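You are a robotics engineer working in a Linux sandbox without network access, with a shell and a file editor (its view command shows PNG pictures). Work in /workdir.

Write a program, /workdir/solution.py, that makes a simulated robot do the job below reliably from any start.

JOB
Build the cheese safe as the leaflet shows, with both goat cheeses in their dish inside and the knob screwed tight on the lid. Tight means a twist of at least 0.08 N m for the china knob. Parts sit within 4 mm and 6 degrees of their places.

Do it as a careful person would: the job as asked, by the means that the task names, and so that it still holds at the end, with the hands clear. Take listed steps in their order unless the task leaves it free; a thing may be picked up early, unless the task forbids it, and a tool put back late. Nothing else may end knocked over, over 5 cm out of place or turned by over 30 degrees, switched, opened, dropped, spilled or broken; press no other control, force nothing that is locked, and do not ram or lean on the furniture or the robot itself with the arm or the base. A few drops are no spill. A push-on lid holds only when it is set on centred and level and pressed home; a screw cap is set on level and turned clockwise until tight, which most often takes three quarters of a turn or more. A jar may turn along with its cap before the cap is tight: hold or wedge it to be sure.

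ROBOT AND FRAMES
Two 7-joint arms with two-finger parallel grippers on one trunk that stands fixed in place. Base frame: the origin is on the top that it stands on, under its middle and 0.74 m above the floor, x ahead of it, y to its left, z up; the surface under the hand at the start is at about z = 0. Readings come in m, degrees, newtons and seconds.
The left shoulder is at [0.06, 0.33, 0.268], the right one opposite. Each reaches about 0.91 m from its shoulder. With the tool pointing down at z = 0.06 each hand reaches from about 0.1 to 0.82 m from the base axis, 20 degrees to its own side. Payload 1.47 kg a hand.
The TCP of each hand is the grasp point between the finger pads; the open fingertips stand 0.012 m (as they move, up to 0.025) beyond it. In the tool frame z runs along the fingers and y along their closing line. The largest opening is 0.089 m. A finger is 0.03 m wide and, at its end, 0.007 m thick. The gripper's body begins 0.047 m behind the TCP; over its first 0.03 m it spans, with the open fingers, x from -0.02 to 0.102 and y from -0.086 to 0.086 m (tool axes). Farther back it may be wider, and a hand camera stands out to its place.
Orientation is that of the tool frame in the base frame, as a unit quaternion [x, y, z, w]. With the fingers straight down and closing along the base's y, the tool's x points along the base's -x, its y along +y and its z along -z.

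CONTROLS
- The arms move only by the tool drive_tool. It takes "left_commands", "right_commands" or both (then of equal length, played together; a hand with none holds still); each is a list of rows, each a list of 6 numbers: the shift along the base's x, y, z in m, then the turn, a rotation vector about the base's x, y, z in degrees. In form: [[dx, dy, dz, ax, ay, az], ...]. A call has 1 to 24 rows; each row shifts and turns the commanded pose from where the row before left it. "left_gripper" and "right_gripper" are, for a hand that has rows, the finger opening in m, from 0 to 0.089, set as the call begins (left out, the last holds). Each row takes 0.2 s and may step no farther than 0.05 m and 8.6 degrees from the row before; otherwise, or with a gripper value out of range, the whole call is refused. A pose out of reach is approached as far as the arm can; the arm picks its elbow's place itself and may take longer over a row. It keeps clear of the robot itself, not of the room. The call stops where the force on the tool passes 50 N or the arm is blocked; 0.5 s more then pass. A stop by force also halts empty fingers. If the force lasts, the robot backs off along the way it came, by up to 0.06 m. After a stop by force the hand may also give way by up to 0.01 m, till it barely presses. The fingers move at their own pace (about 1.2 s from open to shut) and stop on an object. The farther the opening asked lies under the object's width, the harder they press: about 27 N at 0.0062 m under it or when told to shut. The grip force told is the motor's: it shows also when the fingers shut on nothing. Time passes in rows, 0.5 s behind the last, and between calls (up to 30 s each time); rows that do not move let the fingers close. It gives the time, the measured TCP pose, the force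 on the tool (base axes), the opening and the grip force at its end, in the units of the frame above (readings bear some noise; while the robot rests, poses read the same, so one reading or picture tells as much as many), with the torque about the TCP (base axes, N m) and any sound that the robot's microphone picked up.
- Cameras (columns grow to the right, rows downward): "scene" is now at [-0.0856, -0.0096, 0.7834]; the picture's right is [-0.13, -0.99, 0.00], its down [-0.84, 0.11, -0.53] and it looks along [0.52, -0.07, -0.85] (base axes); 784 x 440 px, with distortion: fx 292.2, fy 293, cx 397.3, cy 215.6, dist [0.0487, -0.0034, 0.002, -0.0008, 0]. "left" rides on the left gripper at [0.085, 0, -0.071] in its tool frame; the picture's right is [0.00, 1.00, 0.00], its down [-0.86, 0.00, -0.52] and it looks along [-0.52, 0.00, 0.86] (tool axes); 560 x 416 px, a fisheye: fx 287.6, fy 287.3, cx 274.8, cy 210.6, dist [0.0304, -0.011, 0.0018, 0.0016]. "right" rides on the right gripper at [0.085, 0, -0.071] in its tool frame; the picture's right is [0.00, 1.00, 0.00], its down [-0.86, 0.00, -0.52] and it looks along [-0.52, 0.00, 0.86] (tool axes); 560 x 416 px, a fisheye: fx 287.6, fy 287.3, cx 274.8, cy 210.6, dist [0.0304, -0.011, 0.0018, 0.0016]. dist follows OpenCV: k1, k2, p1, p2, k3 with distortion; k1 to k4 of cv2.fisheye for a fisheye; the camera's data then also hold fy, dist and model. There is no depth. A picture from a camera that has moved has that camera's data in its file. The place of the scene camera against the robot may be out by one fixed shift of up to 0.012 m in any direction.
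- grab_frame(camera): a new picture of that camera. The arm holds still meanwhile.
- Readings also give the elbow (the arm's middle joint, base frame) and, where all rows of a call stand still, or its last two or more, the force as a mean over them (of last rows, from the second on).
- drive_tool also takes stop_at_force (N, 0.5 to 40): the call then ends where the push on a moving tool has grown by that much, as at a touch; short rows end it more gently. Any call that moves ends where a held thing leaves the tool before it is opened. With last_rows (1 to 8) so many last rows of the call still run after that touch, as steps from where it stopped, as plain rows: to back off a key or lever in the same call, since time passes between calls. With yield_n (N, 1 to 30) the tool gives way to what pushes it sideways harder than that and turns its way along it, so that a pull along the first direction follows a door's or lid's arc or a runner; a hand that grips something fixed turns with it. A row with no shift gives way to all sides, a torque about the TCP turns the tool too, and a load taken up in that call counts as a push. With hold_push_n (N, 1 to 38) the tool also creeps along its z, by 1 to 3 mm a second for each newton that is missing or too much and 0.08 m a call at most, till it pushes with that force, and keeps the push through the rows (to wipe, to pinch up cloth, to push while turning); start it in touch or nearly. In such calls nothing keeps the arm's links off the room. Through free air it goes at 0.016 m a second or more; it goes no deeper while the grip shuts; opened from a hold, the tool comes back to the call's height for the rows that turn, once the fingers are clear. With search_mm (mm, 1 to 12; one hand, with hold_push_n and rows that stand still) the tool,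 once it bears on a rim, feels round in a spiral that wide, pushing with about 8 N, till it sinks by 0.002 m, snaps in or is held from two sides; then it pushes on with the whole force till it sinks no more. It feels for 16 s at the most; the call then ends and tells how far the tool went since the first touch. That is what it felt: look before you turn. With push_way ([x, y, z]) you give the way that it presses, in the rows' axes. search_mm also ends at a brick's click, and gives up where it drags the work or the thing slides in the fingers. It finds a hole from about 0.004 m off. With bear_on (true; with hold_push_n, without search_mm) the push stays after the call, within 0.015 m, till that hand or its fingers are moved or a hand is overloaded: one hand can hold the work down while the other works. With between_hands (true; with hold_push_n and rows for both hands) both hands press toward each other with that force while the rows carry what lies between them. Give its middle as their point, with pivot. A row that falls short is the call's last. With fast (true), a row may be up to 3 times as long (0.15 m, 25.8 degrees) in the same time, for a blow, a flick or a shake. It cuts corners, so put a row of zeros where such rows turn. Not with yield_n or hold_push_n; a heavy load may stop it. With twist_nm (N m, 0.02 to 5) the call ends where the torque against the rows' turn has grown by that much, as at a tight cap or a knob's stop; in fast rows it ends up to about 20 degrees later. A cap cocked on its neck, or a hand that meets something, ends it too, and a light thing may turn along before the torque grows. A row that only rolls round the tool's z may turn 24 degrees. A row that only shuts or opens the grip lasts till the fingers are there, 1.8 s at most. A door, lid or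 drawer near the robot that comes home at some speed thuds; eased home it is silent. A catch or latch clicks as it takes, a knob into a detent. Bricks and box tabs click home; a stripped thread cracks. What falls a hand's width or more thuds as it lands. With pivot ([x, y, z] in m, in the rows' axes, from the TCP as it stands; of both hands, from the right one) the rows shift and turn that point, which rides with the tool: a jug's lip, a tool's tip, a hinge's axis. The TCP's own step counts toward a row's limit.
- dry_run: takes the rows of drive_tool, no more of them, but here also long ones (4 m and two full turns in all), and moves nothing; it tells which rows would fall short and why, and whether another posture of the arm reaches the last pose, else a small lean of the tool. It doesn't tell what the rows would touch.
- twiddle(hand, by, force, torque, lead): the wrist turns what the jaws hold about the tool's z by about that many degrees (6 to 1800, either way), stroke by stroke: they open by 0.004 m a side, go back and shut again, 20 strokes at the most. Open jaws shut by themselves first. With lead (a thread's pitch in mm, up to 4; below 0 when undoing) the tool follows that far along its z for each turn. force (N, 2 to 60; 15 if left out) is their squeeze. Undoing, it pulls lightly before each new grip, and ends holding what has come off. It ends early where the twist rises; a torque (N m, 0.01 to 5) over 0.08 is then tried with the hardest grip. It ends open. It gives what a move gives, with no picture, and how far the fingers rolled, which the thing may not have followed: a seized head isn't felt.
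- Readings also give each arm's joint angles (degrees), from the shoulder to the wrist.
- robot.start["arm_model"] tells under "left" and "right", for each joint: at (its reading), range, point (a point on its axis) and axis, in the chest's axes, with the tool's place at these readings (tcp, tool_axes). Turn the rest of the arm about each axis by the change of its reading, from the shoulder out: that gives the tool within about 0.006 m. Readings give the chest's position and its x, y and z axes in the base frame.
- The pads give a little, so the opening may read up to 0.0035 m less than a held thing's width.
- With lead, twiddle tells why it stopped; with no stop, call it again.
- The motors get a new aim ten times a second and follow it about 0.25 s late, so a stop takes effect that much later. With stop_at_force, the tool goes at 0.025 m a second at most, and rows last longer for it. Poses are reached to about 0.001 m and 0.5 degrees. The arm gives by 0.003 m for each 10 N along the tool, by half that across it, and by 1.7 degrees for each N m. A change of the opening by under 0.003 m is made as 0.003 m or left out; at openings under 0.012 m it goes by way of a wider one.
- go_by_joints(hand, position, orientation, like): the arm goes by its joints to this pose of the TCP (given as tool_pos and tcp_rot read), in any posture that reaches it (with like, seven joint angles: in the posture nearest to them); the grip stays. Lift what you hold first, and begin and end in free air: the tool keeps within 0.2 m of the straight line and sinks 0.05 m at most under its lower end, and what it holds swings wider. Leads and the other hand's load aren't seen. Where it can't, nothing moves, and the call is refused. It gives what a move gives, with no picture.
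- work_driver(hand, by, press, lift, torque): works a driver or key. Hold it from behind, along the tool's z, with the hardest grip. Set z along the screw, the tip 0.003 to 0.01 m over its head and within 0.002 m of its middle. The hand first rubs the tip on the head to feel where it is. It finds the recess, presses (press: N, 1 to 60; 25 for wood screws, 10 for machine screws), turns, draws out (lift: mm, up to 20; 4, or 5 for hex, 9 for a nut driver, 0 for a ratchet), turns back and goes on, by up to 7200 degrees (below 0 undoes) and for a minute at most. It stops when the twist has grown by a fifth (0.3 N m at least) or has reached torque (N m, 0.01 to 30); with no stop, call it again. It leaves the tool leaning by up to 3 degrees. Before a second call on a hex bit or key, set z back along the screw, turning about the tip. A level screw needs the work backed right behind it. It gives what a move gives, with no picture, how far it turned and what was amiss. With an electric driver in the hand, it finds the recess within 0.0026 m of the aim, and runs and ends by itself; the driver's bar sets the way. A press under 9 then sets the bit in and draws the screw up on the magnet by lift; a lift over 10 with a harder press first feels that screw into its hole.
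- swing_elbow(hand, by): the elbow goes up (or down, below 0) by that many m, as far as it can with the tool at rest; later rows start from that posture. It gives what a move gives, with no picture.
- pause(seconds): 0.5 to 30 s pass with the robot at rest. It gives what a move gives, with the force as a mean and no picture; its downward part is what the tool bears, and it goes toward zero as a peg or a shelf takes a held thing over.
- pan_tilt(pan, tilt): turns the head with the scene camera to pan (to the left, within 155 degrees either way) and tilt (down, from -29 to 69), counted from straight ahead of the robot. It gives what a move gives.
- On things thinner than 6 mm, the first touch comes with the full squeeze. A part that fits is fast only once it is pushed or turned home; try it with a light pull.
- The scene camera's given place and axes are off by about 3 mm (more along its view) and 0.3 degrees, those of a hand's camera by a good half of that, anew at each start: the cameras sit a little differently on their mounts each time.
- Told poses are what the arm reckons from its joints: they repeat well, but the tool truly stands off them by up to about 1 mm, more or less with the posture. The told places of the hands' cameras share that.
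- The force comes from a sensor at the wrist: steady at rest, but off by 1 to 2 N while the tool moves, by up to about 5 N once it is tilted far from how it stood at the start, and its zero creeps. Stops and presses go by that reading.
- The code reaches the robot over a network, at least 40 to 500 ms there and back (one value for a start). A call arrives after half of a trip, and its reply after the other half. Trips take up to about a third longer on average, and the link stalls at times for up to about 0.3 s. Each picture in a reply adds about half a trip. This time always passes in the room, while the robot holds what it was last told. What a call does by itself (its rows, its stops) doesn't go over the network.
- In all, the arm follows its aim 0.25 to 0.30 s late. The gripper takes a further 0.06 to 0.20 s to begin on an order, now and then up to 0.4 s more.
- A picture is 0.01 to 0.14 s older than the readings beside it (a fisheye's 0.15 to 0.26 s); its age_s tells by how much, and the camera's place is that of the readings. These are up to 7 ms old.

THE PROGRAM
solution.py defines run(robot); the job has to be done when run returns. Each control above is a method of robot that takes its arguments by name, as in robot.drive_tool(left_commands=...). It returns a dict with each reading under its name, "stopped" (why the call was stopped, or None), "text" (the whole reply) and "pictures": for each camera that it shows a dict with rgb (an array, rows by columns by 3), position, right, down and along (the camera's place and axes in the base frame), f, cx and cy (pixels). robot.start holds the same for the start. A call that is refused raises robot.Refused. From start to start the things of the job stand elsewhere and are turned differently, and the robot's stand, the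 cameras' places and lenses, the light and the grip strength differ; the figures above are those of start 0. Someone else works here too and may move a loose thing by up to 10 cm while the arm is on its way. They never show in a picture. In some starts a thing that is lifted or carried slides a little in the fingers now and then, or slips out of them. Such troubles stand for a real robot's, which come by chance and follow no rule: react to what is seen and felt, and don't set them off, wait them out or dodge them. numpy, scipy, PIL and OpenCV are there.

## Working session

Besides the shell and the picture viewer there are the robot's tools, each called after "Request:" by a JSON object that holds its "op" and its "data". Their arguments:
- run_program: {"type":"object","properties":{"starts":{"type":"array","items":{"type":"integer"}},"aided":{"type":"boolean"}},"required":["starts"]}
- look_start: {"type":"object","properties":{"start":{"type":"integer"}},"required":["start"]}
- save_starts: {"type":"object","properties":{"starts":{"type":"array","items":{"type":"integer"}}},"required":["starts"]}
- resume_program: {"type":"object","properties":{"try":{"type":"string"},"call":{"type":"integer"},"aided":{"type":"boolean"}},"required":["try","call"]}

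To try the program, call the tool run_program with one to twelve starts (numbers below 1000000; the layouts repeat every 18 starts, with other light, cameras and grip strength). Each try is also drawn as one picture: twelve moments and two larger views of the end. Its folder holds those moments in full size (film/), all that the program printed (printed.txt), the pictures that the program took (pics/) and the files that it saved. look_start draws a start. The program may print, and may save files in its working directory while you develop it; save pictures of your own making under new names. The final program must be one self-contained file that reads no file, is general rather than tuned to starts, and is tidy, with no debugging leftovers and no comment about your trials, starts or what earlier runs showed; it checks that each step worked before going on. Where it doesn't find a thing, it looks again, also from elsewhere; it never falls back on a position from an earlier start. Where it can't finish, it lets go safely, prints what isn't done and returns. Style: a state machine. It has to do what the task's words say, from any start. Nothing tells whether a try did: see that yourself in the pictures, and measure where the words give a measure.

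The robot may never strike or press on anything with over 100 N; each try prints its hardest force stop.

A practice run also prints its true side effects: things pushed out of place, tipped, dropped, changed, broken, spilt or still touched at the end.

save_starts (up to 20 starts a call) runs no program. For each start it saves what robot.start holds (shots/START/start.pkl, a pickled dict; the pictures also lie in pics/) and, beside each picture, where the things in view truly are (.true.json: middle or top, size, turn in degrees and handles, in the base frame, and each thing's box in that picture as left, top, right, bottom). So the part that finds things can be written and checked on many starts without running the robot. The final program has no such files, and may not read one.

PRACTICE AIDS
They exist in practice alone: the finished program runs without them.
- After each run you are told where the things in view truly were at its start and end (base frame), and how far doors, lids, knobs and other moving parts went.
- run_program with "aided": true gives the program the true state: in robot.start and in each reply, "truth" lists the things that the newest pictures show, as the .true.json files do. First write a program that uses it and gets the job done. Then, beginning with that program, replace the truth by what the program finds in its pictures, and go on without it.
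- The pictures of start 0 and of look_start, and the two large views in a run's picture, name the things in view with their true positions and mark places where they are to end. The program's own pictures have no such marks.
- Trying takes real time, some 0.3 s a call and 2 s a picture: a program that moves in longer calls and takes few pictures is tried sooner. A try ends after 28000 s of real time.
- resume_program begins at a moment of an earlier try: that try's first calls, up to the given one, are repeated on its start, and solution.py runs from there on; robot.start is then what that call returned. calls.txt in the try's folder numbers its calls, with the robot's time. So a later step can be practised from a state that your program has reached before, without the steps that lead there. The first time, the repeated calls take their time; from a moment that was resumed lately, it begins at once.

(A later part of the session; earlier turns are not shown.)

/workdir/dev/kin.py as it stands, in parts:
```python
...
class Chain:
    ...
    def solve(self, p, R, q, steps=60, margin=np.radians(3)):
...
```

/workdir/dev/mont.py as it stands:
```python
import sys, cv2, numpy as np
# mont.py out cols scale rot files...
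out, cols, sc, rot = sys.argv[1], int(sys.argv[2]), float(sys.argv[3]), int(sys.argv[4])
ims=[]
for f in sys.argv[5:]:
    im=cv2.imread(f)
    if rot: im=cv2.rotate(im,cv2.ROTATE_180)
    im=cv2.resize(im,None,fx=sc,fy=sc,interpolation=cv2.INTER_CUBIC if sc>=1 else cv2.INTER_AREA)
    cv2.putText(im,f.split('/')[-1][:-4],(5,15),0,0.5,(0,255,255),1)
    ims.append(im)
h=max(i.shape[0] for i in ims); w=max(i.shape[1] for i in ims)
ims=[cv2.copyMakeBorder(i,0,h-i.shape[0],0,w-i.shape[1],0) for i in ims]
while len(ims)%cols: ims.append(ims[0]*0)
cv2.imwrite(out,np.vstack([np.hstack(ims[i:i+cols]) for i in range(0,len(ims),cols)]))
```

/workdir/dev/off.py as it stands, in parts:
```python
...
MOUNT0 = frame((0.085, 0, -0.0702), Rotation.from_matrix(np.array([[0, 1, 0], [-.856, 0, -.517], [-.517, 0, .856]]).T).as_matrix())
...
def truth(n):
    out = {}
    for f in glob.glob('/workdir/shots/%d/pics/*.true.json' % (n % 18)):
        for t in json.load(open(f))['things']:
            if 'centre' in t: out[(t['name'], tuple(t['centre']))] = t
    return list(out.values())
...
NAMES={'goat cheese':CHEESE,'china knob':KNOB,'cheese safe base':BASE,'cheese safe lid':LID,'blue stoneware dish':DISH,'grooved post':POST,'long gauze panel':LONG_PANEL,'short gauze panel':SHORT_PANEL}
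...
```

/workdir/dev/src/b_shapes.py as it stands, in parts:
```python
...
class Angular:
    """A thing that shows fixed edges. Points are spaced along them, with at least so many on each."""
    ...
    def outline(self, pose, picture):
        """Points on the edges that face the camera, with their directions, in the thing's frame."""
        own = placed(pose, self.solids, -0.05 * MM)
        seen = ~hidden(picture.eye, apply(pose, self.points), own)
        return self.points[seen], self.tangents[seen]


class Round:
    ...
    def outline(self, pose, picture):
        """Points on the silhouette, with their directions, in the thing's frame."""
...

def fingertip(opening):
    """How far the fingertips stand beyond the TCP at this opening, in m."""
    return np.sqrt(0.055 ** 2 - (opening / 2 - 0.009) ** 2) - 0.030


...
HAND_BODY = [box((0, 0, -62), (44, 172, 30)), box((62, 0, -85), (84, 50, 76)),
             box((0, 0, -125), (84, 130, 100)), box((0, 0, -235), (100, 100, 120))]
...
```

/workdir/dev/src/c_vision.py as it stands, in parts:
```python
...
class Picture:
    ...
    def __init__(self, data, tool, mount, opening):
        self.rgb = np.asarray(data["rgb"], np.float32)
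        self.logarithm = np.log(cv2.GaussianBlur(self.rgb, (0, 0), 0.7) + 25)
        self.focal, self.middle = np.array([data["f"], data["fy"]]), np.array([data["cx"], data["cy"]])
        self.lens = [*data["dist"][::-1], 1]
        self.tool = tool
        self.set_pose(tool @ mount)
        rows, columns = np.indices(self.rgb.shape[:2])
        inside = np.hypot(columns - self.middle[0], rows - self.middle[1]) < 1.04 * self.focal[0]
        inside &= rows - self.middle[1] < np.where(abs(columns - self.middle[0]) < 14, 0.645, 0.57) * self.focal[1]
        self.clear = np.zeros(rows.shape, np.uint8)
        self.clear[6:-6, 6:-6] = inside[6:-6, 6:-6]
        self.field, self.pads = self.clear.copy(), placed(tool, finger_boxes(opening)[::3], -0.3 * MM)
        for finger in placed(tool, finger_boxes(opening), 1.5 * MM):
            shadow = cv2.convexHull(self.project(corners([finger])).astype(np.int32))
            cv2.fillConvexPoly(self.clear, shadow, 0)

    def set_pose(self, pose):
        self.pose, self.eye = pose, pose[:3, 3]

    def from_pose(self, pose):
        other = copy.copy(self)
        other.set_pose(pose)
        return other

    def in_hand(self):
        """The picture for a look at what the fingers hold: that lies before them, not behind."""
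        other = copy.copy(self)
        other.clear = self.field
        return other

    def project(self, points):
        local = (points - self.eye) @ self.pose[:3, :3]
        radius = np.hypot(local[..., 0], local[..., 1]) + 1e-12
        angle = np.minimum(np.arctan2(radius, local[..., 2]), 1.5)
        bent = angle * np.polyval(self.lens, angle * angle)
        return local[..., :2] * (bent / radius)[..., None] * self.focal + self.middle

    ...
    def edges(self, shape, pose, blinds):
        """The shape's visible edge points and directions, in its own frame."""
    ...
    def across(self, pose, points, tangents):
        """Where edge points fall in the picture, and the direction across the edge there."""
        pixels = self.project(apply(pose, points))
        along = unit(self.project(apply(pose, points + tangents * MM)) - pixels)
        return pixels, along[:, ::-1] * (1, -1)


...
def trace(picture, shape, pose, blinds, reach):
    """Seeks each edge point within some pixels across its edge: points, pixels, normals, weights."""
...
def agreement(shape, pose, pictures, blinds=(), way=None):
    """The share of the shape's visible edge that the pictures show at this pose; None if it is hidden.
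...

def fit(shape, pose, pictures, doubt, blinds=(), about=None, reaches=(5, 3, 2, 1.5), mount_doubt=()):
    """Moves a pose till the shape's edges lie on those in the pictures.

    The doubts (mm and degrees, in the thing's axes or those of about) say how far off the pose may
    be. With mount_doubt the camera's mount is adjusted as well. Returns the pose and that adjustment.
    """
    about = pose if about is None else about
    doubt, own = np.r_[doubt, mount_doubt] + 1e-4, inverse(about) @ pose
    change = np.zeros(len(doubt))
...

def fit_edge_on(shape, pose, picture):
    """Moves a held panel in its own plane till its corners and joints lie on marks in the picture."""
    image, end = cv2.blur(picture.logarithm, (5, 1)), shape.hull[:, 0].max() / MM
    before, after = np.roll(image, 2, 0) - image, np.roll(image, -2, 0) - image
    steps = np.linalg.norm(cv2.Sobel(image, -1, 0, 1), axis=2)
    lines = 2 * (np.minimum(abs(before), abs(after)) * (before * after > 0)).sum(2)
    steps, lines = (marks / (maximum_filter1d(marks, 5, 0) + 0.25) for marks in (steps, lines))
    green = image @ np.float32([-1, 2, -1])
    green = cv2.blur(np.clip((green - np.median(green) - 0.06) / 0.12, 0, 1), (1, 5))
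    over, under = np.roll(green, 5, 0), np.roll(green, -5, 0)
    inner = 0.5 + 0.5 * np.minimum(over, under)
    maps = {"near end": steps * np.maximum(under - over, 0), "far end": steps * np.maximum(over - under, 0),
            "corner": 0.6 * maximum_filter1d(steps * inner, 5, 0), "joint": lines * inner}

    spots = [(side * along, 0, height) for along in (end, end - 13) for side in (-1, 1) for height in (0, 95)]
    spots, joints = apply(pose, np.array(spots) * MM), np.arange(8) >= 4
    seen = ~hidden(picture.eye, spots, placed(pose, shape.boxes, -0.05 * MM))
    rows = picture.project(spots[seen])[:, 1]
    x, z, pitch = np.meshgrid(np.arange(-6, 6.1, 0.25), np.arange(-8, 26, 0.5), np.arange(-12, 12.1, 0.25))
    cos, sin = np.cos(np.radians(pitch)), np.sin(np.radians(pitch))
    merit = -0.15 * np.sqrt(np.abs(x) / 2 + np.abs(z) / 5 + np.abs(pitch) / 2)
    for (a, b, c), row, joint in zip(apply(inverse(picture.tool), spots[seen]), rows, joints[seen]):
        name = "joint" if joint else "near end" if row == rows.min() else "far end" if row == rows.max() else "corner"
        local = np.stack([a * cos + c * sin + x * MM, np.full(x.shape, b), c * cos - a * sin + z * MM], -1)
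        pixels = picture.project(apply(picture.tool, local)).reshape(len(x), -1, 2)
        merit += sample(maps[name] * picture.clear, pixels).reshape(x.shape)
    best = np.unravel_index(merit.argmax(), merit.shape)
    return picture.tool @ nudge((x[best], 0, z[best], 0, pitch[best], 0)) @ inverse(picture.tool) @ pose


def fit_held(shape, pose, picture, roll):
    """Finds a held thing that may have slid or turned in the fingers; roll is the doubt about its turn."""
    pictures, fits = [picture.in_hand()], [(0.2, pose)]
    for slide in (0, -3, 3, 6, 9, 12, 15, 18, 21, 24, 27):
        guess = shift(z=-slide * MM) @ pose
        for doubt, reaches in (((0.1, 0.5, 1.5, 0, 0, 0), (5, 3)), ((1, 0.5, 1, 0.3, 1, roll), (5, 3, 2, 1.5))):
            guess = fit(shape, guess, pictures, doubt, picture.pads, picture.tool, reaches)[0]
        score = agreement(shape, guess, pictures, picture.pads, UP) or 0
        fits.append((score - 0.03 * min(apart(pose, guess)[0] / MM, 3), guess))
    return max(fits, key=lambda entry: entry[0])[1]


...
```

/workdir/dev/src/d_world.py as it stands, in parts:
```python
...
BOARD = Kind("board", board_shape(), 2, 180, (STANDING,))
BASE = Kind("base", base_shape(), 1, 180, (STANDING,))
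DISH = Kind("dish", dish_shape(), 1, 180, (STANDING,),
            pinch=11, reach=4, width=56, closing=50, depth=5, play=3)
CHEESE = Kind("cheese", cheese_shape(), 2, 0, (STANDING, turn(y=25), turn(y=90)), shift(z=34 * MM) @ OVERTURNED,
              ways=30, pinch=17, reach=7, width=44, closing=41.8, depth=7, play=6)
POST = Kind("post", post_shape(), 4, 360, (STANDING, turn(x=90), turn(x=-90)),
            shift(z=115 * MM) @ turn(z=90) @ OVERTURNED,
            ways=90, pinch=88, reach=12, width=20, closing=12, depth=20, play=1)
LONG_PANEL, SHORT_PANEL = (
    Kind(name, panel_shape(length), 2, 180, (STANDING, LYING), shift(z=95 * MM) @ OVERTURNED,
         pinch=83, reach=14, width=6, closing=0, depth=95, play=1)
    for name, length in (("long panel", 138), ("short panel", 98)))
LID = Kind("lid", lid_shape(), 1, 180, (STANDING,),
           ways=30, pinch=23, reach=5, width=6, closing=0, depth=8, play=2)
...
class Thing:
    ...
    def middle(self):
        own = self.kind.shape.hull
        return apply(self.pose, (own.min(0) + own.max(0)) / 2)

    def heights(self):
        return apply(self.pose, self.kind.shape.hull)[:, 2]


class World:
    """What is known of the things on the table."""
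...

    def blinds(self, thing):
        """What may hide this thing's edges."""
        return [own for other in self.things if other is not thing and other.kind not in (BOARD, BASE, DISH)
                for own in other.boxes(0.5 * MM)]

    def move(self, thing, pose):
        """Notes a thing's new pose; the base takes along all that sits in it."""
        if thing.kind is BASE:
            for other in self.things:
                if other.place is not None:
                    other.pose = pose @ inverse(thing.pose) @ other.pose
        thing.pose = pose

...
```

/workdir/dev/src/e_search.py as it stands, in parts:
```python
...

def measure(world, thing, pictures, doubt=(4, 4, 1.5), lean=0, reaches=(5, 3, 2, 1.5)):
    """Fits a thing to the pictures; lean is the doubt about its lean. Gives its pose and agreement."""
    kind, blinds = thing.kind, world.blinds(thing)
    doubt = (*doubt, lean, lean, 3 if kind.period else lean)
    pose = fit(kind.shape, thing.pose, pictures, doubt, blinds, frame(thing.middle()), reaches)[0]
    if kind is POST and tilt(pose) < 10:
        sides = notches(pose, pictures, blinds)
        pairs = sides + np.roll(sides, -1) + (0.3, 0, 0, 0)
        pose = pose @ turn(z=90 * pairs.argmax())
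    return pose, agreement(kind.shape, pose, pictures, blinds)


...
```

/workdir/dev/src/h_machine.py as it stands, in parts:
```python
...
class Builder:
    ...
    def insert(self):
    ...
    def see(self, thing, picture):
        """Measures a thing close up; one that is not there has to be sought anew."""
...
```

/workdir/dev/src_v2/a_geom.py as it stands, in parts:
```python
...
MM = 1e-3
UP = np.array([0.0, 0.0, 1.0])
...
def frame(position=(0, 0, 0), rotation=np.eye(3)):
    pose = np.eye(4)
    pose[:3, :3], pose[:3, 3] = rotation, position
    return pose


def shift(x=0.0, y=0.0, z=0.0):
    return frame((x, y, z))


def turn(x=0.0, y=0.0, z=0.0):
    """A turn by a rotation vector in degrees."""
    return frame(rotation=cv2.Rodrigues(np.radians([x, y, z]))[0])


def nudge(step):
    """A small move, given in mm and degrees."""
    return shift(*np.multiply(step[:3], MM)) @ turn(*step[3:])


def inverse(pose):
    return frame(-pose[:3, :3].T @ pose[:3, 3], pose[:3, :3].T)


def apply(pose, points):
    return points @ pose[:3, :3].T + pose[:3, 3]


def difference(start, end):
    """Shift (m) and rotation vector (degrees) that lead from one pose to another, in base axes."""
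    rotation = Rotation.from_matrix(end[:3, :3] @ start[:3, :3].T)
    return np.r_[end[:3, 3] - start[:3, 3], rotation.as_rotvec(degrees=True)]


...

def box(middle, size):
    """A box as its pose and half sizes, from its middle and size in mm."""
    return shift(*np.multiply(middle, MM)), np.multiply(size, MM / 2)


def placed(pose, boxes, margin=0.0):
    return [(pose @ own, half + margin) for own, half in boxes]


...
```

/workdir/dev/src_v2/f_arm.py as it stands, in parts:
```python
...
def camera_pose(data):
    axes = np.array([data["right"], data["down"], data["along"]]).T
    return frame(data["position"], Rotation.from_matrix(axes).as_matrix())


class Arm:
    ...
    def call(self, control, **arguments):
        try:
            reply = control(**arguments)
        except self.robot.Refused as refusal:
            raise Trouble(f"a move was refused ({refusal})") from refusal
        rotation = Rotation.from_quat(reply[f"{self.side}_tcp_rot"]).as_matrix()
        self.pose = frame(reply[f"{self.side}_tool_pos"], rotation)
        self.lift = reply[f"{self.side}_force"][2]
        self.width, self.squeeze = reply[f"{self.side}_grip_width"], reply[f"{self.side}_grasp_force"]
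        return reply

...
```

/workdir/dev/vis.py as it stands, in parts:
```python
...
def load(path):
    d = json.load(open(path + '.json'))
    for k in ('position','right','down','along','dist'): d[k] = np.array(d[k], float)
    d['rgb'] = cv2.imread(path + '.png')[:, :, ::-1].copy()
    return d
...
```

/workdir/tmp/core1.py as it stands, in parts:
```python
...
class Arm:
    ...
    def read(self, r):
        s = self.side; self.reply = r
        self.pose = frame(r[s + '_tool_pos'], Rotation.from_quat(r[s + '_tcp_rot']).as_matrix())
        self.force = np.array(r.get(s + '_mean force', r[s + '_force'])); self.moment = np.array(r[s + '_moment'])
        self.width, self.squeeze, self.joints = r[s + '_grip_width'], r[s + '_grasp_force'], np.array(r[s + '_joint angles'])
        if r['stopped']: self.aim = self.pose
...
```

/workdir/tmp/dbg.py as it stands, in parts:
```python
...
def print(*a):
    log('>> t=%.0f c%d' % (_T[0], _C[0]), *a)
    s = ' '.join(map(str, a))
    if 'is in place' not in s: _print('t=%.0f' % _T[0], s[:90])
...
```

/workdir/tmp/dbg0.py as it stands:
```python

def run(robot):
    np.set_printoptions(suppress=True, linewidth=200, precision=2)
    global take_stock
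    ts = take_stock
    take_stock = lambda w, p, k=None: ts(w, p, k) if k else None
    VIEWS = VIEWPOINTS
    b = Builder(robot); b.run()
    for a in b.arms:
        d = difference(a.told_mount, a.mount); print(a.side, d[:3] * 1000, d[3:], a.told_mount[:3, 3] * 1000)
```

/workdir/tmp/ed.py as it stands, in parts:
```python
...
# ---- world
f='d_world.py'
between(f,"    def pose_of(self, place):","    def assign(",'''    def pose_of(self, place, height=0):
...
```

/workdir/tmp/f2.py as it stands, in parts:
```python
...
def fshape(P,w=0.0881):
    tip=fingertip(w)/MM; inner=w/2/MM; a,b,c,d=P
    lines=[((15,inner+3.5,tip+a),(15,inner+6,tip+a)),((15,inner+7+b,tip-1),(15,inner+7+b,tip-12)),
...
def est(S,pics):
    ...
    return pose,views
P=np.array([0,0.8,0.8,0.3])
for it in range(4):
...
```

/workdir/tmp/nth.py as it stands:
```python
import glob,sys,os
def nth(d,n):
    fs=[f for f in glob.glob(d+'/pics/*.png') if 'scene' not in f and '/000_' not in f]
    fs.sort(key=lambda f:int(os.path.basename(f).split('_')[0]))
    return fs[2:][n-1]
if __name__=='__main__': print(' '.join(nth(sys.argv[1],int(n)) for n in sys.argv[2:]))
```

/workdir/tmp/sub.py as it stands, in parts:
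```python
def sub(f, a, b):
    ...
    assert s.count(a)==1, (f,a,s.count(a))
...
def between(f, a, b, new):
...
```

```bash
cd /workdir && cat > tmp/f3.py <<'E'
exec(open('tmp/f2.py').read().split("P=np.array([0,0.8")[0])
for n in (0,3,7,12):
    s=pickle.load(open('shots/%d/start.pkl'%n,'rb'))
    for side in ('left','right'):
        tool=frame(s[side+'_tool_pos'],Rotation.from_quat(s[side+'_tcp_rot']).as_matrix())
        m=inverse(tool)@camera_pose(s['pictures'][side]); print(n,side,m[:3,3]*1000,difference(MOUNT0,m)[3:],end='; ')
print()
S=fshape([-1.0,1.43,0.78,0.9]); A=[];B=[];K=[]
for n,side,pics,m in data:
    pose,_=est(S,pics); mount=inverse(pose)@MOUNT0
    T=[t for t in truth(n) if NAMES.get(t['name']) in (BASE,LID,DISH,CHEESE,LONG_PANEL,POST) and not t['tilt']]
    w=World()
    for t in T:
        k=NAMES[t['name']]; th=Thing(k,turn(z=t['yaw'])); th.pose=shift(*(np.array(t['centre'])-th.middle()))@th.pose
        th.pose[2,3]=min((0,0.010,0.022),key=lambda l:abs(l-th.pose[2,3])); w.things.append(th)
    for p in pics:
        p=copy.copy(p); p.set_pose(p.tool@mount)
        for th in w.things:
            if th.kind in (POST,LONG_PANEL): continue
            pose=fit(th.kind.shape,th.pose,[p],(4,4,0,0,0,2 if th.kind.period else 0),w.blinds(th),frame(th.middle()))[0]
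            sc=agreement(th.kind.shape,pose,[p],w.blinds(th)); top=th.middle(); top[2]=th.heights().max() if th.kind is not CHEESE else top[2]
            ray=top-p.eye; full=len(p.edges(th.kind.shape,pose,w.blinds(th))[0])/len(th.kind.shape.outline(pose,p)[0])
            if not sc or sc<0.5 or full<0.8 or np.hypot(*ray[:2])>-ray[2]: continue
            J=(np.eye(3)-np.outer(ray/ray[2],UP))[:2]@p.tool[:3,:3]
            A.append(J); B.append((th.pose[:2,3]-pose[:2,3])*1000); K.append(th.kind.name)
A=np.array(A);B=np.array(B);K=np.array(K)
for k in sorted(set(K))+['all']:
    i=(K==k)|(k=='all'); x=np.linalg.lstsq(A[i].reshape(-1,3),B[i].ravel(),rcond=None)[0]
    print(k,i.sum(),'offset to add',x,'rms',(A[i]@x-B[i]).std(0))
E
python tmp/f3.py
```

```text
0 left [ 85.6    0.17 -70.4 ] [ 0.13  0.02 -0.14]; 0 right [ 84.7   -0.37 -70.2 ] [ 0.1  -0.07 -0.07]; 3 left [ 85.54   0.1  -69.93] [-0.06  0.01 -0.02]; 3 right [ 84.5  -0.5 -70.3] [-0.06  0.02 -0.02]; 7 left [ 84.94  -0.67 -70.03] [-0.03 -0.03 -0.13]; 7 right [ 85.    0.9 -70.3] [-0.09 -0.02 -0.05]; 12 left [ 84.54   0.4  -69.63] [ 0.01 -0.04  0.03]; 12 right [ 85.44  -0.9  -69.93] [ 0.01 -0.07  0.05]; 
base 133 offset to add [-0.73  0.91 -1.01] rms [1.27 1.33]
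cheese 168 offset to add [-1.16  0.59 -0.97] rms [1.14 1.39]
dish 120 offset to add [-0.63  0.7  -1.57] rms [1.07 1.33]
lid 93 offset to add [-1.65  0.9  -1.13] rms [1.02 1.1 ]
all 514 offset to add [-1.1   0.76 -1.  ] rms [1.18 1.33]
```

```bash
cd /workdir && head -c 700 runs/015_start25/calls.txt; echo; head -c 900 runs/025_start55/calls.txt; echo; python - <<'E'
import pickle,numpy as np
for n in (55,56,57,58,59,60):
    s=pickle.load(open(f'runs/025_start{n}/states.pkl','rb')); print(n,[round(s[k][2]*1000,2) for k in (1,2,3,7,8,9)], s[1][1][:3,3].round(5)*1000, s[7][1][:3,3].round(5)*1000)
E
ls tmp/*.py | tr '\n' ' '; grep -n "gripper\|88" tmp/dbg0.py | head
```

```text
1 3.8 s go_by_joints
2 7.9 s go_by_joints
3 9.0 s drive_tool
4 9.1 s grab_frame
5 10.5 s go_by_joints
6 11.5 s drive_tool
7 11.6 s grab_frame
8 13.7 s go_by_joints
9 14.7 s drive_tool
10 14.8 s grab_frame
11 16.8 s go_by_joints
12 18.9 s go_by_joints
13 20.0 s drive_tool
14 20.1 s grab_frame
15 22.1 s go_by_joints
16 23.2 s drive_tool
17 23.3 s grab_frame
18 24.9 s go_by_joints
19 26.0 s drive_tool
20 26.1 s grab_frame
21 29.6 s go_by_joints
22 29.7 s grab_frame

1 1.1 s pause
2 1.1 s grab_frame
3 2.3 s pause
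4 2.4 s grab_frame
5 3.4 s drive_tool
6 8.9 s drive_tool
7 13.9 s drive_tool
8 15.7 s go_by_joints
9 21.1 s drive_tool
10 24.6 s drive_tool
11 24.6 s grab_frame
12 28.3 s drive_tool
13 28.4 s grab_frame
14 32.3 s drive_tool
15 32.4 s grab_frame
16 36.8 s drive_tool
17 36.9 s grab_frame
18 41.8 s drive_tool
19 41.8 s grab_frame
20 47.3 s drive_tool
21 50.6 s drive_tool
22 50.7 s grab_frame
23 56.3 s drive_tool
24 61.7 s drive_tool
25 62.8 s drive_tool
26 63.6 s go_by_joints
27 69.0 s drive_tool
28 70.5 s drive_tool
29 70.5 s grab_frame
30 74.6 s drive_tool
31 74.7 s grab_frame
32 79.0 s drive_tool
33 79.1 s grab_frame
34 82.2 s drive_tool
35 82.3 s grab_frame
36 87.2 s drive_tool
37 87.2 s grab_frame
38 92.7 s drive_tool
39 96.0 s drive_tool
40 96.0 s grab_frame
41 122.4 s drive_tool
42 127.9 s drive_tool
43 130.1 s drive_tool
44 132.5 s go_b
55 [88.7, 88.7, 88.7, 88.7, 88.7, 88.7] [ 84.1  -0.5 -69.9] [ 85.56   0.33 -70.17]
56 [88.9, 88.9, 88.9, 88.9, 88.9, 88.9] [ 84.26  -0.25 -70.47] [ 8.584e+01  3.000e-02 -7.003e+01]
57 [88.9, 88.9, 88.9, 88.9, 88.9, 88.9] [ 84.3  -0.4 -70. ] [ 85.62   0.14 -70.14]
58 [88.7, 88.7, 88.7, 88.7, 88.7, 88.7] [ 85.26  -0.54 -70.57] [ 84.9    0.57 -69.9 ]
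59 [88.7, 88.7, 88.7, 88.7, 88.7, 88.7] [ 8.56e+01 -7.00e-02 -7.03e+01] [ 84.7    0.13 -70.1 ]
60 [88.9, 88.9, 88.9, 88.9, 88.9, 88.9] [ 85.4  -0.8 -70.1] [ 84.46   0.52 -69.97]
tmp/core1.py tmp/dbg.py tmp/dbg0.py tmp/e1.py tmp/e2.py tmp/e3.py tmp/e4.py tmp/e5.py tmp/e6.py tmp/ed.py tmp/ed2.py tmp/exp.py tmp/f1.py tmp/f2.py tmp/f3.py tmp/loads.py tmp/motion.py tmp/nth.py tmp/p1.py tmp/p2.py tmp/p3.py tmp/p4.py tmp/probe1.py tmp/probe2.py tmp/probe3.py tmp/sub.py tmp/t.py tmp/t1.py tmp/t2.py tmp/t3.py tmp/t4.py 
```

```bash
cd /workdir && cat runs/025_start57/log.txt | cut -c1-200 | grep -v "grip \|unreachable" | sed -n '/>> t=1538/,/>> t=2404/p' | grep -v "see base\|feel r0 free\|SURVEY" | head -90; echo; grep -n -B8 -A3 "t=272" runs/025_start57/log.txt | cut -c1-200
```

```text
>> t=1538 c843 RELEASE: the post is not where it was
>> t=1600 c868 CHOOSE: neither hand can get at the next part
JOB t=1714 c899 right post [465.9  29.1  63.4] tilt 4 -> place 4 [468.5  31.1   5.4] pick [544.8  41.5 106.8 172.    0.7  -3.8] put [545.2  41.5 106.4 172.3   0.    0. ]
   see post #157 0.78 (0.77) [ 1.3  1.   0.9  1.  -0.3  0.3] tilt 3.0
   see post #158 0.56 (0.37) [-0.5 -0.4  0.   0.  -0.   0.4] tilt 3.0
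   see post #159 0.55 (0.47) [ 0.2  0.3  0.1  0.  -0.  -0.3] tilt 3.0
   load #160 0.67 [ 3.8 -0.7 -0.5  0.3  2.6 -0. ] w 20.1 F 20.9
   load #161 0.70 [ 0.1 -0.1  0.5  0.1  0.6 -0. ] w 20.1 F 20.9
   load #162 0.65 [ 0.1  0.   0.3 -0.   0.4 -0. ] w 20.1 F 21.0
   feel r0 touch [-0.2 -0.1 18.4  0.1  0.2  0.1] tool [-1.1  0.4] F [-1.6 -0.3  4.3] lim 2.6 t 1767.6
   feel r0 touch [ 0.3 -0.1 18.3 -0.1 -0.1  0. ] tool [-1.  -0.2] F [-1.2  0.8  4.3] lim 2.8 t 1775.6
   feel r0 touch [ 0.4 -0.5  2.1  0.1 -0.1  0.2] tool [ 0.4 -0.4] F [-1.6  0.2  5.3] lim 4.5 t 1795.0
   see post #163 0.79 (0.77) [ 1.5  0.6 -0.   0.8 -1.  -1.1] tilt 1.3
>> t=1801 c955 The post is in place.
JOB t=1801 c957 right post [245.9 -90.6  10. ] tilt 89 -> place None [140. 140.  10.] pick [283.9  58.4  31.2 121.    5.9  -0.5] put [408.2  71.8  31.  228.2   0.    0. ]
   see post #164 0.87 (0.85) [-0.   0.3  0.7  1.5 -0.2  0.3] tilt 89.7
   see post #165 0.82 (0.79) [ 0.1  0.3  0.7  2.1 -0.3 -0. ] tilt 90.0
   see post #166 0.83 (0.80) [0.1 0.2 0.2 1.1 0.  0. ] tilt 90.0
   load #167 0.93 [-2.2 -0.2  1.1 -0.  -0.3 -0. ] w 20.1 F 21.0
   load #168 0.76 [-0.4  0.2  2.   0.  -0.9  0.1] w 20.1 F 20.7
   load #169 0.72 [ 0.   0.   1.1 -0.  -0.6 -0. ] w 19.8 F 20.8
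   feel r0 touch [ 1.   0.2  0.1  0.4 -0.2 -0.2] tool [-0.  -0.2] F [0.3 0.8 1.5] lim 1.3 t 1859.7
   see post #170 0.87 (0.86) [0.4 0.5 1.1 0.  0.6 0.3] tilt 90.3
>> t=1864 c987 The post is set down.
JOB t=1886 c993 left post [169.5  90.9  10.8] tilt 90 -> place None [140.  20.  10.] pick [239.7 -65.9  31.9 186.3   0.5  -0.3] put [242.6 -70.7  31.  160.7   0.    0. ]
   see post #171 0.84 (0.83) [-1.6  1.9 -2.9  0.9  0.2 -0.2] tilt 88.8
   see post #172 0.77 (0.66) [-0.2  0.3 -1.4  1.3 -0.5  0. ] tilt 87.9
   see post #173 0.54 (0.41) [-0.1 -0.1  1.1 -0.3 -0.6  0.1] tilt 88.4
   load #174 0.53 [ 1.   0.1 -1.4  0.  -2.  -0. ] w 20.1 F 21.0
   load #175 0.54 [-0.4  0.2  5.1 -0.   0.4 -0. ] w 20.1 F 20.9
   load #176 0.33 [-0.2  0.   1.1 -0.  -0.4  0. ] w 20.1 F 20.9
   feel r0 touch [-0.9 -0.2 -0.2  0.2  0.2 -0.1] tool [ 0.2 -0.9] F [ 1.2 -0.1  3.3] lim 1.6 t 1939.6
   see post #177 0.92 (0.89) [ 0.9 -0.2  0.5  0.  -0.4  0.3] tilt 90.0
>> t=1944 c1025 The post is set down.
JOB t=1944 c1027 left post [140.6  77.3  10.5] tilt 90 -> place None [140.  20.  10.] pick [242.9 -70.7  31.5 160.9  -0.4  -0. ] put [242.6 -70.7  31.  160.7   0.    0. ]
   see post #178 0.85 (0.82) [ 0.1  0.3 -1.9  0.9 -0.5  0. ] tilt 89.1
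   see post #179 0.74 (0.72) [-0.3  0.8 -2.2  1.   0.7 -0.1] tilt 88.1
   see post #180 0.52 (0.36) [ 0.5 -0.1  0.3 -0.1 -1.7 -0. ] tilt 88.2
   load #181 0.50 [ 0.9  0.3 -0.9  0.   0.7  0. ] w 20.1 F 21.3
   load #182 0.60 [ 0.  -0.1 -0.4 -0.   0.2 -0.1] w 20.1 F 20.8
   load #183 0.40 [ 0.   0.  -0.1 -0.   0.   0. ] w 20.1 F 21.3
   feel r0 touch [ 0.2 -0.4  0.1 -0.1 -0.4  0. ] tool [-0.1  0.2] F [ 0.9 -0.3  3.1] lim 1.8 t 1987.6
   see post #184 0.81 (0.69) [-0.1  0.5 -2.2  1.1 -0.2 -0.5] tilt 88.9
>> t=1992 c1054 The post is set down.
JOB t=1992 c1056 left post [140.4  78.    9. ] tilt 89 -> place None [140.  20.  10.] pick [242.6 -70.6  30.4 160.2  -0.2  -1.1] put [242.6 -70.7  31.  160.7   0.    0. ]
   see post #185 0.84 (0.76) [-0.3 -0.1 -0.9  0.4 -0.1 -0. ] tilt 88.5
   see post #186 0.69 (0.46) [ 0.5  0.6 -0.1  0.1 -1.4 -0. ] tilt 88.3
   see post #187 0.63 (0.41) [-0.  -0.1  2.5 -1.3 -0.8  0. ] tilt 89.6
   load #188 0.50 [ 0.5  0.3  0.2 -0.  -0.2 -0. ] w 20.1 F 20.6
   ! 2023.9 stopped in row 4 (left hand): the held thing left the tool; the commanded p ['heard: thud'] [140.9 101.7  89.8]
>> t=2024 c1069 CARRY: stopped in row 4 (left hand): the held thing left the tool; the commanded pose is now the measured one
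JOB t=2087 c1096 left post [281.  325.   69.2] tilt 8 -> place None [260. 140.   0.] pick [226.4  -0.5 112.3 180.6   3.9  -7.1] put [275.9 -43.5 101.  193.5   0.    0. ]
   see post #195 0.26 (0.18) [ -2.5   0.2   0.1 -10.8  -2.7 -90.4] tilt 9.0
   see post #196 0.30 (0.30) [ 0.8  1.6  0.1 -0.  -0.2  2.4] tilt 8.9
   see post #197 0.19 (0.14) [  2.1   1.1  -1.4 -11.3  -4.2 -90.5] tilt 6.2
>> t=2113 c1106 APPROACH: the post is not where it was
JOB t=2171 c1132 left post [136.5  95.9  10.2] tilt 89 -> place None [140. 140.  10.] pick [277.9 -72.   33.7 162.7  21.3   0.6] put [293.7 -65.   35.  185.    0.    0. ]
   see post #204 0.47 (0.38) [ 0.2  0.5 -1.6 -0.5 -3.3  0.3] tilt 89.0
   see post #205 0.53 (0.52) [  2.8  -0.6   2.    1.1 -13.8  -0.1] tilt 89.8
   see post #206 0.74 (0.67) [ 0.3  0.5  0.4  0.7 -3.7 -0.4] tilt 90.4
   load #207 0.61 [ 0.4 -0.  -0.1 -0.  -0.3  0.3] w 20.1 F 20.6
   load #208 0.69 [ 0.6  0.1  2.9  0.   2.2 -0. ] w 20.1 F 20.8
   load #209 0.67 [-0.1 -0.1  0.4 -0.   0.2 -0. ] w 20.1 F 21.1
   feel r0 touch [ 0.1 -0.1  0.   0.2  0.1  0. ] tool [ 0.  -0.1] F [1.5 0.  3.2] lim 1.8 t 2247.1
   see post #210 0.80 (0.74) [ 0.5  0.3 -0.3 -0.  -0.3  0.3] tilt 89.8
>> t=2252 c1162 The post is set down.
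JOB t=2252 c1164 left post [169.4  90.7   9.8] tilt 90 -> place None [140.  20.  10.] pick [239.7 -66.   30.8 186.3  -0.3   0.2] put [242.6 -70.7  31.  160.7   0.    0. ]
   see post #211 0.87 (0.85) [-0.1 -0.2 -1.9  1.1  0.4 -0.1] tilt 89.0
   see post #212 0.69 (0.62) [-0.3  0.2 -0.6  0.2  0.5 -0. ] tilt 88.6
   see post #213 0.61 (0.49) [-0.6 -0.1  1.  -0.6  0.2 -0.1] tilt 89.1
   load #214 0.49 [ 1.5  0.3  0.6 -0.  -0.2 -0. ] w 20.1 F 21.2
   load #215 0.62 [-0.4  0.   0.4 -0.  -0.1 -0.1] w 20.1 F 21.1
   load #216 0.53 [ 0.1 -0.  -0.4 -0.   0.2 -0.1] w 20.1 F 21.4
   feel r0 touch [-0.1  0.1  0.  -0.  -0.1  0.4] tool [-0.  -0.1] F [1.3 0.4 3.6] lim 1.9 t 2299.6
   see post #217 0.90 (0.86) [-0.1  0.1 -1.2  0.6 -0.2 -0.4] tilt 89.4
>> t=2304 c1192 The post is set down.
JOB t=2304 c1194 left post [140.3  77.6   9.4] tilt 89 -> place None [140.  20.  10.] pick [242.7 -70.7  30.6 160.3  -0.2  -0.6] put [242.6 -70.7  31.  160.7   0.    0. ]
   see post #218 0.83 (0.77) [ 0.1  0.3 -1.5  0.7  0.4  0.1] tilt 88.7
   see post #219 0.69 (0.46) [-0.1  0.   0.2  0.3  0.5 -0.1] tilt 88.5
   see post #220 0.59 (0.35) [-0.5  0.4  2.2 -1.3  2.4 -0.1] tilt 89.8
   load #221 0.72 [ 0.   0.3  2.9 -0.  -1.6 -0.1] w 20.1 F 20.7
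   load #222 0.63 [ 0.1  0.  -0.4 -0.   0.1 -0. ] w 20.1 F 20.8
   load #223 0.60 [-0. -0.  0. -0. -0. -0.] w 20.1 F 21.3
   feel r0 touch [-0.1 -0.1 -0.5 -0.   0.1 -0. ] tool [0.5 0.1] F [0.9 0.4 3.6] lim 1.6 t 2349.4
   see post #224 0.90 (0.89) [-0.7 -0.1 -1.   0.4  0.4 -0.4] tilt 89.6
>> t=2354 c1222 The post is set down.
JOB t=2354 c1224 left post [139.7  77.4   9.4] tilt 90 -> place None [140.  20.  10.] pick [242.8 -70.8  30.6 160.3   0.4  -0.4] put [242.6 -70.7  31.  160.7   0.    0. ]
   see post #225 0.87 (0.78) [ 0.1  0.  -1.5  0.9 -0.   0. ] tilt 88.7
   see post #226 0.62 (0.39) [-0.4  0.7 -0.8  0.3  0.5 -0.1] tilt 88.3
   see post #227 0.61 (0.37) [-0.  -0.1  1.8 -0.9  0.5  0. ] tilt 89.3

27->> t=244 c113 The cheese is in place.
28-JOB t=244 c115 right cheese [ 171.2 -267.2   16.2] tilt 0 -> place 2 [403.   49.4  29.8] pick [131.4  29.5  36.5 180.5  -0.  -30. ] put [508.8  48.2  67.2 317.6  -0.  -30. ]
29-   see cheese #27 0.83 (0.82) [-0.  -0.5  0.2 -0.  -0.  -0. ] tilt 0.0
30-   see cheese #28 0.71 (0.70) [-0.1 -0.2  0.4 -0.   0.  -0. ] tilt 0.0
31-   see cheese #29 0.62 (0.49) [-0.2 -0.1  0.4  0.  -0.   0. ] tilt 0.0
32-   grip 41.8 -> w 43.7 F 2.3
33-   grip 41.2 -> w 43.7 F 3.1
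34-   ! 272.4 stopped in row 6 (right hand): the held thing left the tool; the commanded  [] [ 173.2 -265.8   88.6]
35:>> t=272 c130 GRASP: stopped in row 6 (right hand): the held thing left the tool; the commanded pose is now the measured one
36-SURVEY t=321 c151 #35 base [379  35  12] t0; board [390 351   4] t0; board [ 392 -242    3] t0; lid [ 472 -244   35] t0; long  [405 406  58] t0; long  [505 406  57] t0; short [455 276  58] t0; shor
37-JOB t=347 c158 right cheese [ 169.  -263.3   16.3] tilt 0 -> place 2 [402.9  50.8  29.1] pick [131.5  31.4  36.6 178.6  -0.  -30. ] put [509.8  48.3  66.4 317.3  -0.  -30. ]
38-   see cheese #36 0.85 (0.85) [-0.1 -1.   0.2 -0.   0.  -0. ] tilt 0.0
--
367->> t=2542 c1332 INSERT: stopped in row 1 (left hand): the held thing left the tool; the commanded pose is now the measured one
368-SURVEY t=2608 c1358 #257 base [376  35  12] t0; board [389 351   4] t0; board [ 392 -242    3] t0; lid [ 471 -244   35] t0; short [455 275  58] t0; knob [170 -83  15] t0; long  [397 -23  73] t0; p
369-JOB t=2608 c1360 left post [137.2  80.2  10.2] tilt 89 -> place None [140. 140.  10.] pick [292.5 -73.1  34.5 163.6  17.2   0.8] put [293.7 -65.   35.  185.    0.    0. ]
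370-   see post #258 0.61 (0.25) [-0.  -0.5 -1.  -2.  -3.2  0.5] tilt 87.2
371-   see post #259 0.41 (0.30) [ 1.  -2.2  2.2 -1.7 -1.5  0.7] tilt 85.5
372-   see post #260 0.41 (0.29) [-0.7  0.  -1.2 -0.2  0.1  0.3] tilt 85.3
373-   grip 12.0 -> w 14.8 F 5.5
374->> t=2658 c1371 GRASP: the fingers did not shut on the post
375:SURVEY t=2724 c1396 #266 base [376  35  12] t0; board [390 351   4] t0; board [ 392 -243    3] t0; lid [ 472 -244   35] t0; short [455 276  57] t0; short [310  -8  73] t0; knob [170 -82  15] t0; l
376-JOB t=2743 c1403 right post [138.   79.3  14.1] tilt 87 -> place None [140.  20.   0.] pick [377.9  76.9  35.9 188.7 -20.3  25.7] put [378.9  76.2 100.  163.8   0.  -60. ]
377-   see post #267 0.88 (0.33) [ 0.5 -2.5 -2.9 -1.1 -4.8  0.5] tilt 85.8
378-   see post #268 0.64 (0.15) [-0.2  0.5 -0.5  0.7  0.1 -0.2] tilt 86.5
```

```bash
cd /workdir && cat runs/025_start58/log.txt | cut -c1-330 | grep -v "grip " | sed -n '/>> t=971/,/>> t=1076/p' | head -40; python dev/mont.py tmp/m.png 3 0.8 0 $(python tmp/nth.py runs/025_start58 74 75 76) runs/025_start58/film/*11*.png runs/025_start58/film/*09*.png; ls runs/025_start58/film
```

```text
>> t=971 c466 APPROACH: the post is not where it was
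SURVEY t=1024 c490 #95 base [278 -78  11] t0; board [289 201   3] t0; board [ 291 -360    2] t0; lid [ 369 -362   36] t0; long  [305 256  58] t0; long  [405 256  58] t0; short [355 127  56] t0; short [250 127  57] t0; knob [  83 -211   14] t0; post [174 291  67] t0 placed [0, 1, 2, 3, 5, 6] []
   unreachable left 11 [123.1 -21.8 108.9 293.6   0.   30. ] hort: row 10, 11 (row 10: the arm would meet the robot's body; short by 0.008 m and 1.0 degrees; n
JOB t=1024 c493 left post [174.1 290.8  67.2] tilt 0 -> place 4 [ 368.3 -101.4    4.2] pick [127.4 -25.9 112.4 297.8   0.   30. ] put [526.5 -56.2 106.9 258.2   0.   30. ]
   see post #96 0.82 (0.77) [ 1.5 -1.3  0.   0.  -0.  89.5] tilt 0.0
   see post #97 0.81 (0.79) [ 0.6  1.8  0.1 -0.   0.  -0.5] tilt 0.0
   see post #98 0.66 (0.60) [ 0.   0.2 -0.  -0.   0.   0.5] tilt 0.0
   load #99 0.68 [ 0.9  0.5 -1.1  0.6 -0.1  0.1] w 20.0 F 27.9
   ! 1054.8  ["left hand out of reach, approached as far as the arm can: row 17 (row 17: the arm would meet the robot's body; short by 0.013 m and 6.0 degrees)"] [347.9 215.7 241.2]
>> t=1055 c506 CARRY: the left hand did not get where it was sent
   ! 1058.3  ["left hand out of reach, approached as far as the arm can: row 14 (row 14: the arm would meet the robot's body; short by 0.018 m and 0.0 degrees)"] [239.8 287.8 193.1]
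>> t=1058 c507 CARRY: the left hand did not get where it was sent
   ! 1065.7 stopped in row 4 (left hand): the force on the tool changed by as much as w [] [239.5 287.9 114.4]
   ! 1074.2  ["left hand out of reach, approached as far as the arm can: row 19 (row 19: the arm would meet the robot's body; short by 0.004 m and 2.0 degrees)"] [364.3 415.3 224.1]
>> t=1074 c514 SURVEY: the left hand did not get where it was sent
   ! 1075.3  ["left hand out of reach, approached as far as the arm can: row 2 (row 2: the arm would meet the robot's body; short by 0.011 m and 5.0 degrees)"] [364.3 416.  234.6]
>> t=1075 c515 SURVEY: the left hand did not get where it was sent
   ! 1076.3  ["left hand out of reach, approached as far as the arm can: row 2 (row 2: the arm would meet the robot's body; short by 0.011 m and 5.0 degrees)"] [364.7 416.9 244.2]
>> t=1076 c516 SURVEY: the left hand did not get where it was sent
00_0s.png
01_42s.png
02_70s.png
03_135s.png
04_197s.png
05_251s.png
06_358s.png
07_445s.png
08_626s.png
09_862s.png
10_961s.png
11_1082s.png
```

```bash
cd /workdir && cp -r dev/src dev/src_v3
cat > tmp/f4.py <<'E'
exec(open('tmp/f2.py').read().split("P=np.array([0,0.8")[0])
def fshape(P):
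    a,b,c,d=P
    lines=[((14,48,a),(14,50.5,a)),((14,b,9),(14,b,-2)),((11,c,9),(-11,c,9)),((-14,d,7),(-14,d,-10))]
    edges=[(np.array(p)*(1,s,1),np.array(q)*(1,s,1)) for s in (-1,1) for p,q in lines]
    return Angular(edges,[box((0,0,-60),(1,1,1))],100,8)
P=np.array([11,52.5,44.4,44.6]); want=np.array([-0.8,0,-1.1])
for it in range(6):
    S=fshape(P); T=[];R=[];Q=[]
    for n,side,pics,m in data:
        views=[p.from_pose(MOUNT0) for p in pics]
        fits=[fit(S,shift(*np.multiply(st,MM)),views,(2,2,2,0,0,0),reaches=(5,3,2,1.5))[0] for st in (list(product((-2,2),(-1,1),(-2,2))) if it>3 else [(0,0,0)])]
        sc=[agreement(S,f,views) for f in fits]; pose=fits[np.argmax(sc)]; Q.append((max(sc),min(sc))); T.append(-pose[:3,3]*1000)
        pts,px,nm,w=trace(views[0],S,pose,(),2)
        if len(pts)==64: R.append(((views[0].project(apply(pose,pts))-px)*nm).sum(1).reshape(2,4,8))
    T=np.array(T); R=np.median(np.array(R),(0,3))
    print('P',P,'mean T',T.mean(0),'sd',T.std(0),'res',R.ravel(),np.min(Q,0))
    v=views[0]; target=v.project(apply(shift(*(-T.mean(0)/1000)),S.points)); nm=v.across(np.eye(4),S.points,S.tangents)[1]
    target=target-nm*np.repeat(R.ravel(),8)[:,None]; w_=want+[0,T.mean(0)[1],0]
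    P=least_squares(lambda q:((v.project(apply(shift(*(-w_/1000)),fshape(q).points))-target)*nm).sum(1),P).x
print(np.sort(np.array(Q)[:,0]))
D=np.array([(apply(m@inverse(MOUNT0),np.array([0,0,.01]))-[0,0,.01])*1000-t for (n,side,pics,m),t in zip(data,T) if m is not None and n!=39]); print(D.mean(0),D.std(0))
E
python tmp/f4.py
```

```text
P [11.  52.5 44.4 44.6] mean T [-0.07 -0.19 -1.47] sd [1.33 0.88 1.45] res [-0.08  1.26 -0.06 -0.25  0.01 -1.51  0.08  0.12] [0.25 0.25]
P [10.5  52.63 44.16 44.19] mean T [-0.72 -0.22 -1.11] sd [1.4  0.9  1.45] res [-0.01  0.02  0.02 -0.06  0.01 -0.15  0.11  0.06] [0.3 0.3]
P [10.41 52.61 44.14 44.12] mean T [-0.79 -0.21 -1.09] sd [1.4  0.89 1.44] res [ 0.02 -0.05  0.06  0.01 -0.01 -0.09  0.08  0.  ] [0.31 0.31]
P [10.39 52.61 44.14 44.12] mean T [-0.79 -0.21 -1.09] sd [1.4  0.89 1.44] res [ 0.02 -0.06  0.06  0.02 -0.02 -0.09  0.08 -0.  ] [0.31 0.31]
P [10.38 52.61 44.14 44.12] mean T [-0.85 -0.27 -1.13] sd [1.48 0.95 1.58] res [ 0.04 -0.08  0.07  0.02 -0.02 -0.09  0.07  0.01] [0.72 0.14]
P [10.49 52.65 44.12 44.14] mean T [-0.79 -0.27 -1.09] sd [1.48 0.95 1.58] res [ 0.03 -0.07  0.06  0.03 -0.01 -0.09  0.08  0.01] [0.71 0.14]
[0.71 0.75 0.75 0.77 0.77 0.79 0.79 0.79 0.79 0.8  0.8  0.8  0.82 0.82 0.82 0.83 0.83 0.84 0.84 0.85 0.86 0.86 0.87 0.87 0.87 0.87 0.87 0.88 0.88 0.89 0.89 0.89 0.9  0.91 0.91 0.92 0.92 0.92 0.94
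 0.94 0.94 0.94 0.94 0.95 0.95 0.95 0.95 0.95 0.95 0.96 0.96 0.96 0.96 0.96 0.97 0.98]
[ 0.17  0.25 -0.18] [0.67 0.54 0.33]
```

```bash
cd /workdir && python - <<'E'
import sys; sys.path.insert(0,'tmp')
from sub import *
# --- shapes
sub('b_shapes.py', '''def fingertip(opening):''', '''def fingers_shape():
    """The outline of the wide open fingers as their own camera sees it, in the tool's frame."""
    lines = np.array([((14, 48, 10.5), (14, 50.5, 10.5)), ((14, 52.65, 9), (14, 52.65, -2)),
                      ((11, 44.1, 9), (-11, 44.1, 9)), ((-14, 44.1, 7), (-14, 44.1, -10))])
    return Angular([*lines, *lines * (1, -1, 1)], HAND_BODY[:1], 100, 8)


def fingertip(opening):''')
sub('a_geom.py', '''def box(middle, size):''', '''def askew(pose):
    """How many degrees a pose is from resting on a face."""
    return np.degrees(np.arccos(min(np.abs(pose[2, :3]).max(), 1)))


def box(middle, size):''')
# --- vision
sub('c_vision.py', "        self.tool = tool\n", "        self.data, self.tool, self.opening = data, tool, opening\n")
between('c_vision.py', 'def fit(shape', 'def fit_edge_on', '''def fit(shape, pose, pictures, doubt, blinds=(), about=None, reaches=(5, 3, 2, 1.5)):
    """Moves a pose till the shape's edges lie on those in the pictures.

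    The doubts (mm and degrees, in the thing's axes or those of about) say how far off the pose may be.
    """
    about = pose if about is None else about
    doubt, own, change = np.add(doubt, 1e-4), inverse(about) @ pose, np.zeros(6)

    def misses(change, traces):
        now = about @ nudge(change) @ own
        return np.concatenate([((picture.project(apply(now, points)) - pixels) * normals).sum(1)
                               for picture, (points, pixels, normals, _) in zip(pictures, traces)])

    for reach in reaches:
        traces = [trace(picture, shape, about @ nudge(change) @ own, blinds, reach) for picture in pictures]
        strength = np.concatenate([found[3] for found in traces])
        miss = misses(change, traces)
        slopes = np.stack([misses(change + step, traces) - miss for step in 0.01 * np.eye(6)], 1) / 0.01
        step = np.zeros(6)
        for power in (0.5, 1, 1):
            weights = strength / (1 + ((miss + slopes @ step) / (0.25 * reach)) ** 2) ** power
            normal = slopes.T @ (slopes * weights[:, None]) + np.diag(doubt ** -2)
            step = -np.linalg.solve(normal, slopes.T @ (weights * miss) + change / doubt ** 2)
        change += step
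    return about @ nudge(change) @ own


def true_mount(mount, pictures):
    """Where a camera truly sits on its hand, going by where it shows the wide open fingers."""
    fingers, views = fingers_shape(), [picture.in_hand().from_pose(mount) for picture in pictures]
    fits = [fit(fingers, nudge((*start, 0, 0, 0)), views, (2, 2, 2, 0, 0, 0))
            for start in product((-2, 2), (-1, 1), (-2, 2))]
    scores = [agreement(fingers, pose, views) or 0 for pose in fits]
    return inverse(fits[np.argmax(scores)]) @ mount if max(scores) > 0.55 else mount


''')
sub('c_vision.py', "picture.pads, picture.tool, reaches)[0]", "picture.pads, picture.tool, reaches)")
# --- world
between('d_world.py', '    def blinds(self', '    def move(self', '''    def blinds(self, thing):
        """What may hide this thing's edges; a standing post has its foot in a holder or a mortise."""
        boxes = [own for other in self.things if other is not thing and other.kind not in (BOARD, BASE, DISH)
                 for own in other.boxes(0.5 * MM)]
        if thing.kind is POST and abs(thing.pose[2, 2]) > 0.98:
            boxes += placed(shift(*thing.middle() - 48 * MM * UP), [box((0, 0, 0), (36, 36, 26))])
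        return boxes

''')
E
grep -n "fit(" dev/src/*.py
```

```text
dev/src/c_vision.py:102:def fit(shape, pose, pictures, doubt, blinds=(), about=None, reaches=(5, 3, 2, 1.5)):
dev/src/c_vision.py:132:    fits = [fit(fingers, nudge((*start, 0, 0, 0)), views, (2, 2, 2, 0, 0, 0))
dev/src/c_vision.py:174:            guess = fit(shape, guess, pictures, doubt, picture.pads, picture.tool, reaches)
dev/src/e_search.py:14:    pose = fit(kind.shape, thing.pose, pictures, doubt, blinds, frame(thing.middle()), reaches)[0]
dev/src/e_search.py:112:        base.pose, change = fit(BASE.shape, base.pose, views, (5, 5, 0, 0, 0, 2), world.blinds(base),
dev/src/h_machine.py:337:            pose = fit(shape, pose, [picture], (0, 0.5, 0, 0.2, 0, 0.2), about=picture.tool, reaches=(4, 2.5, 1.5))[0]
```

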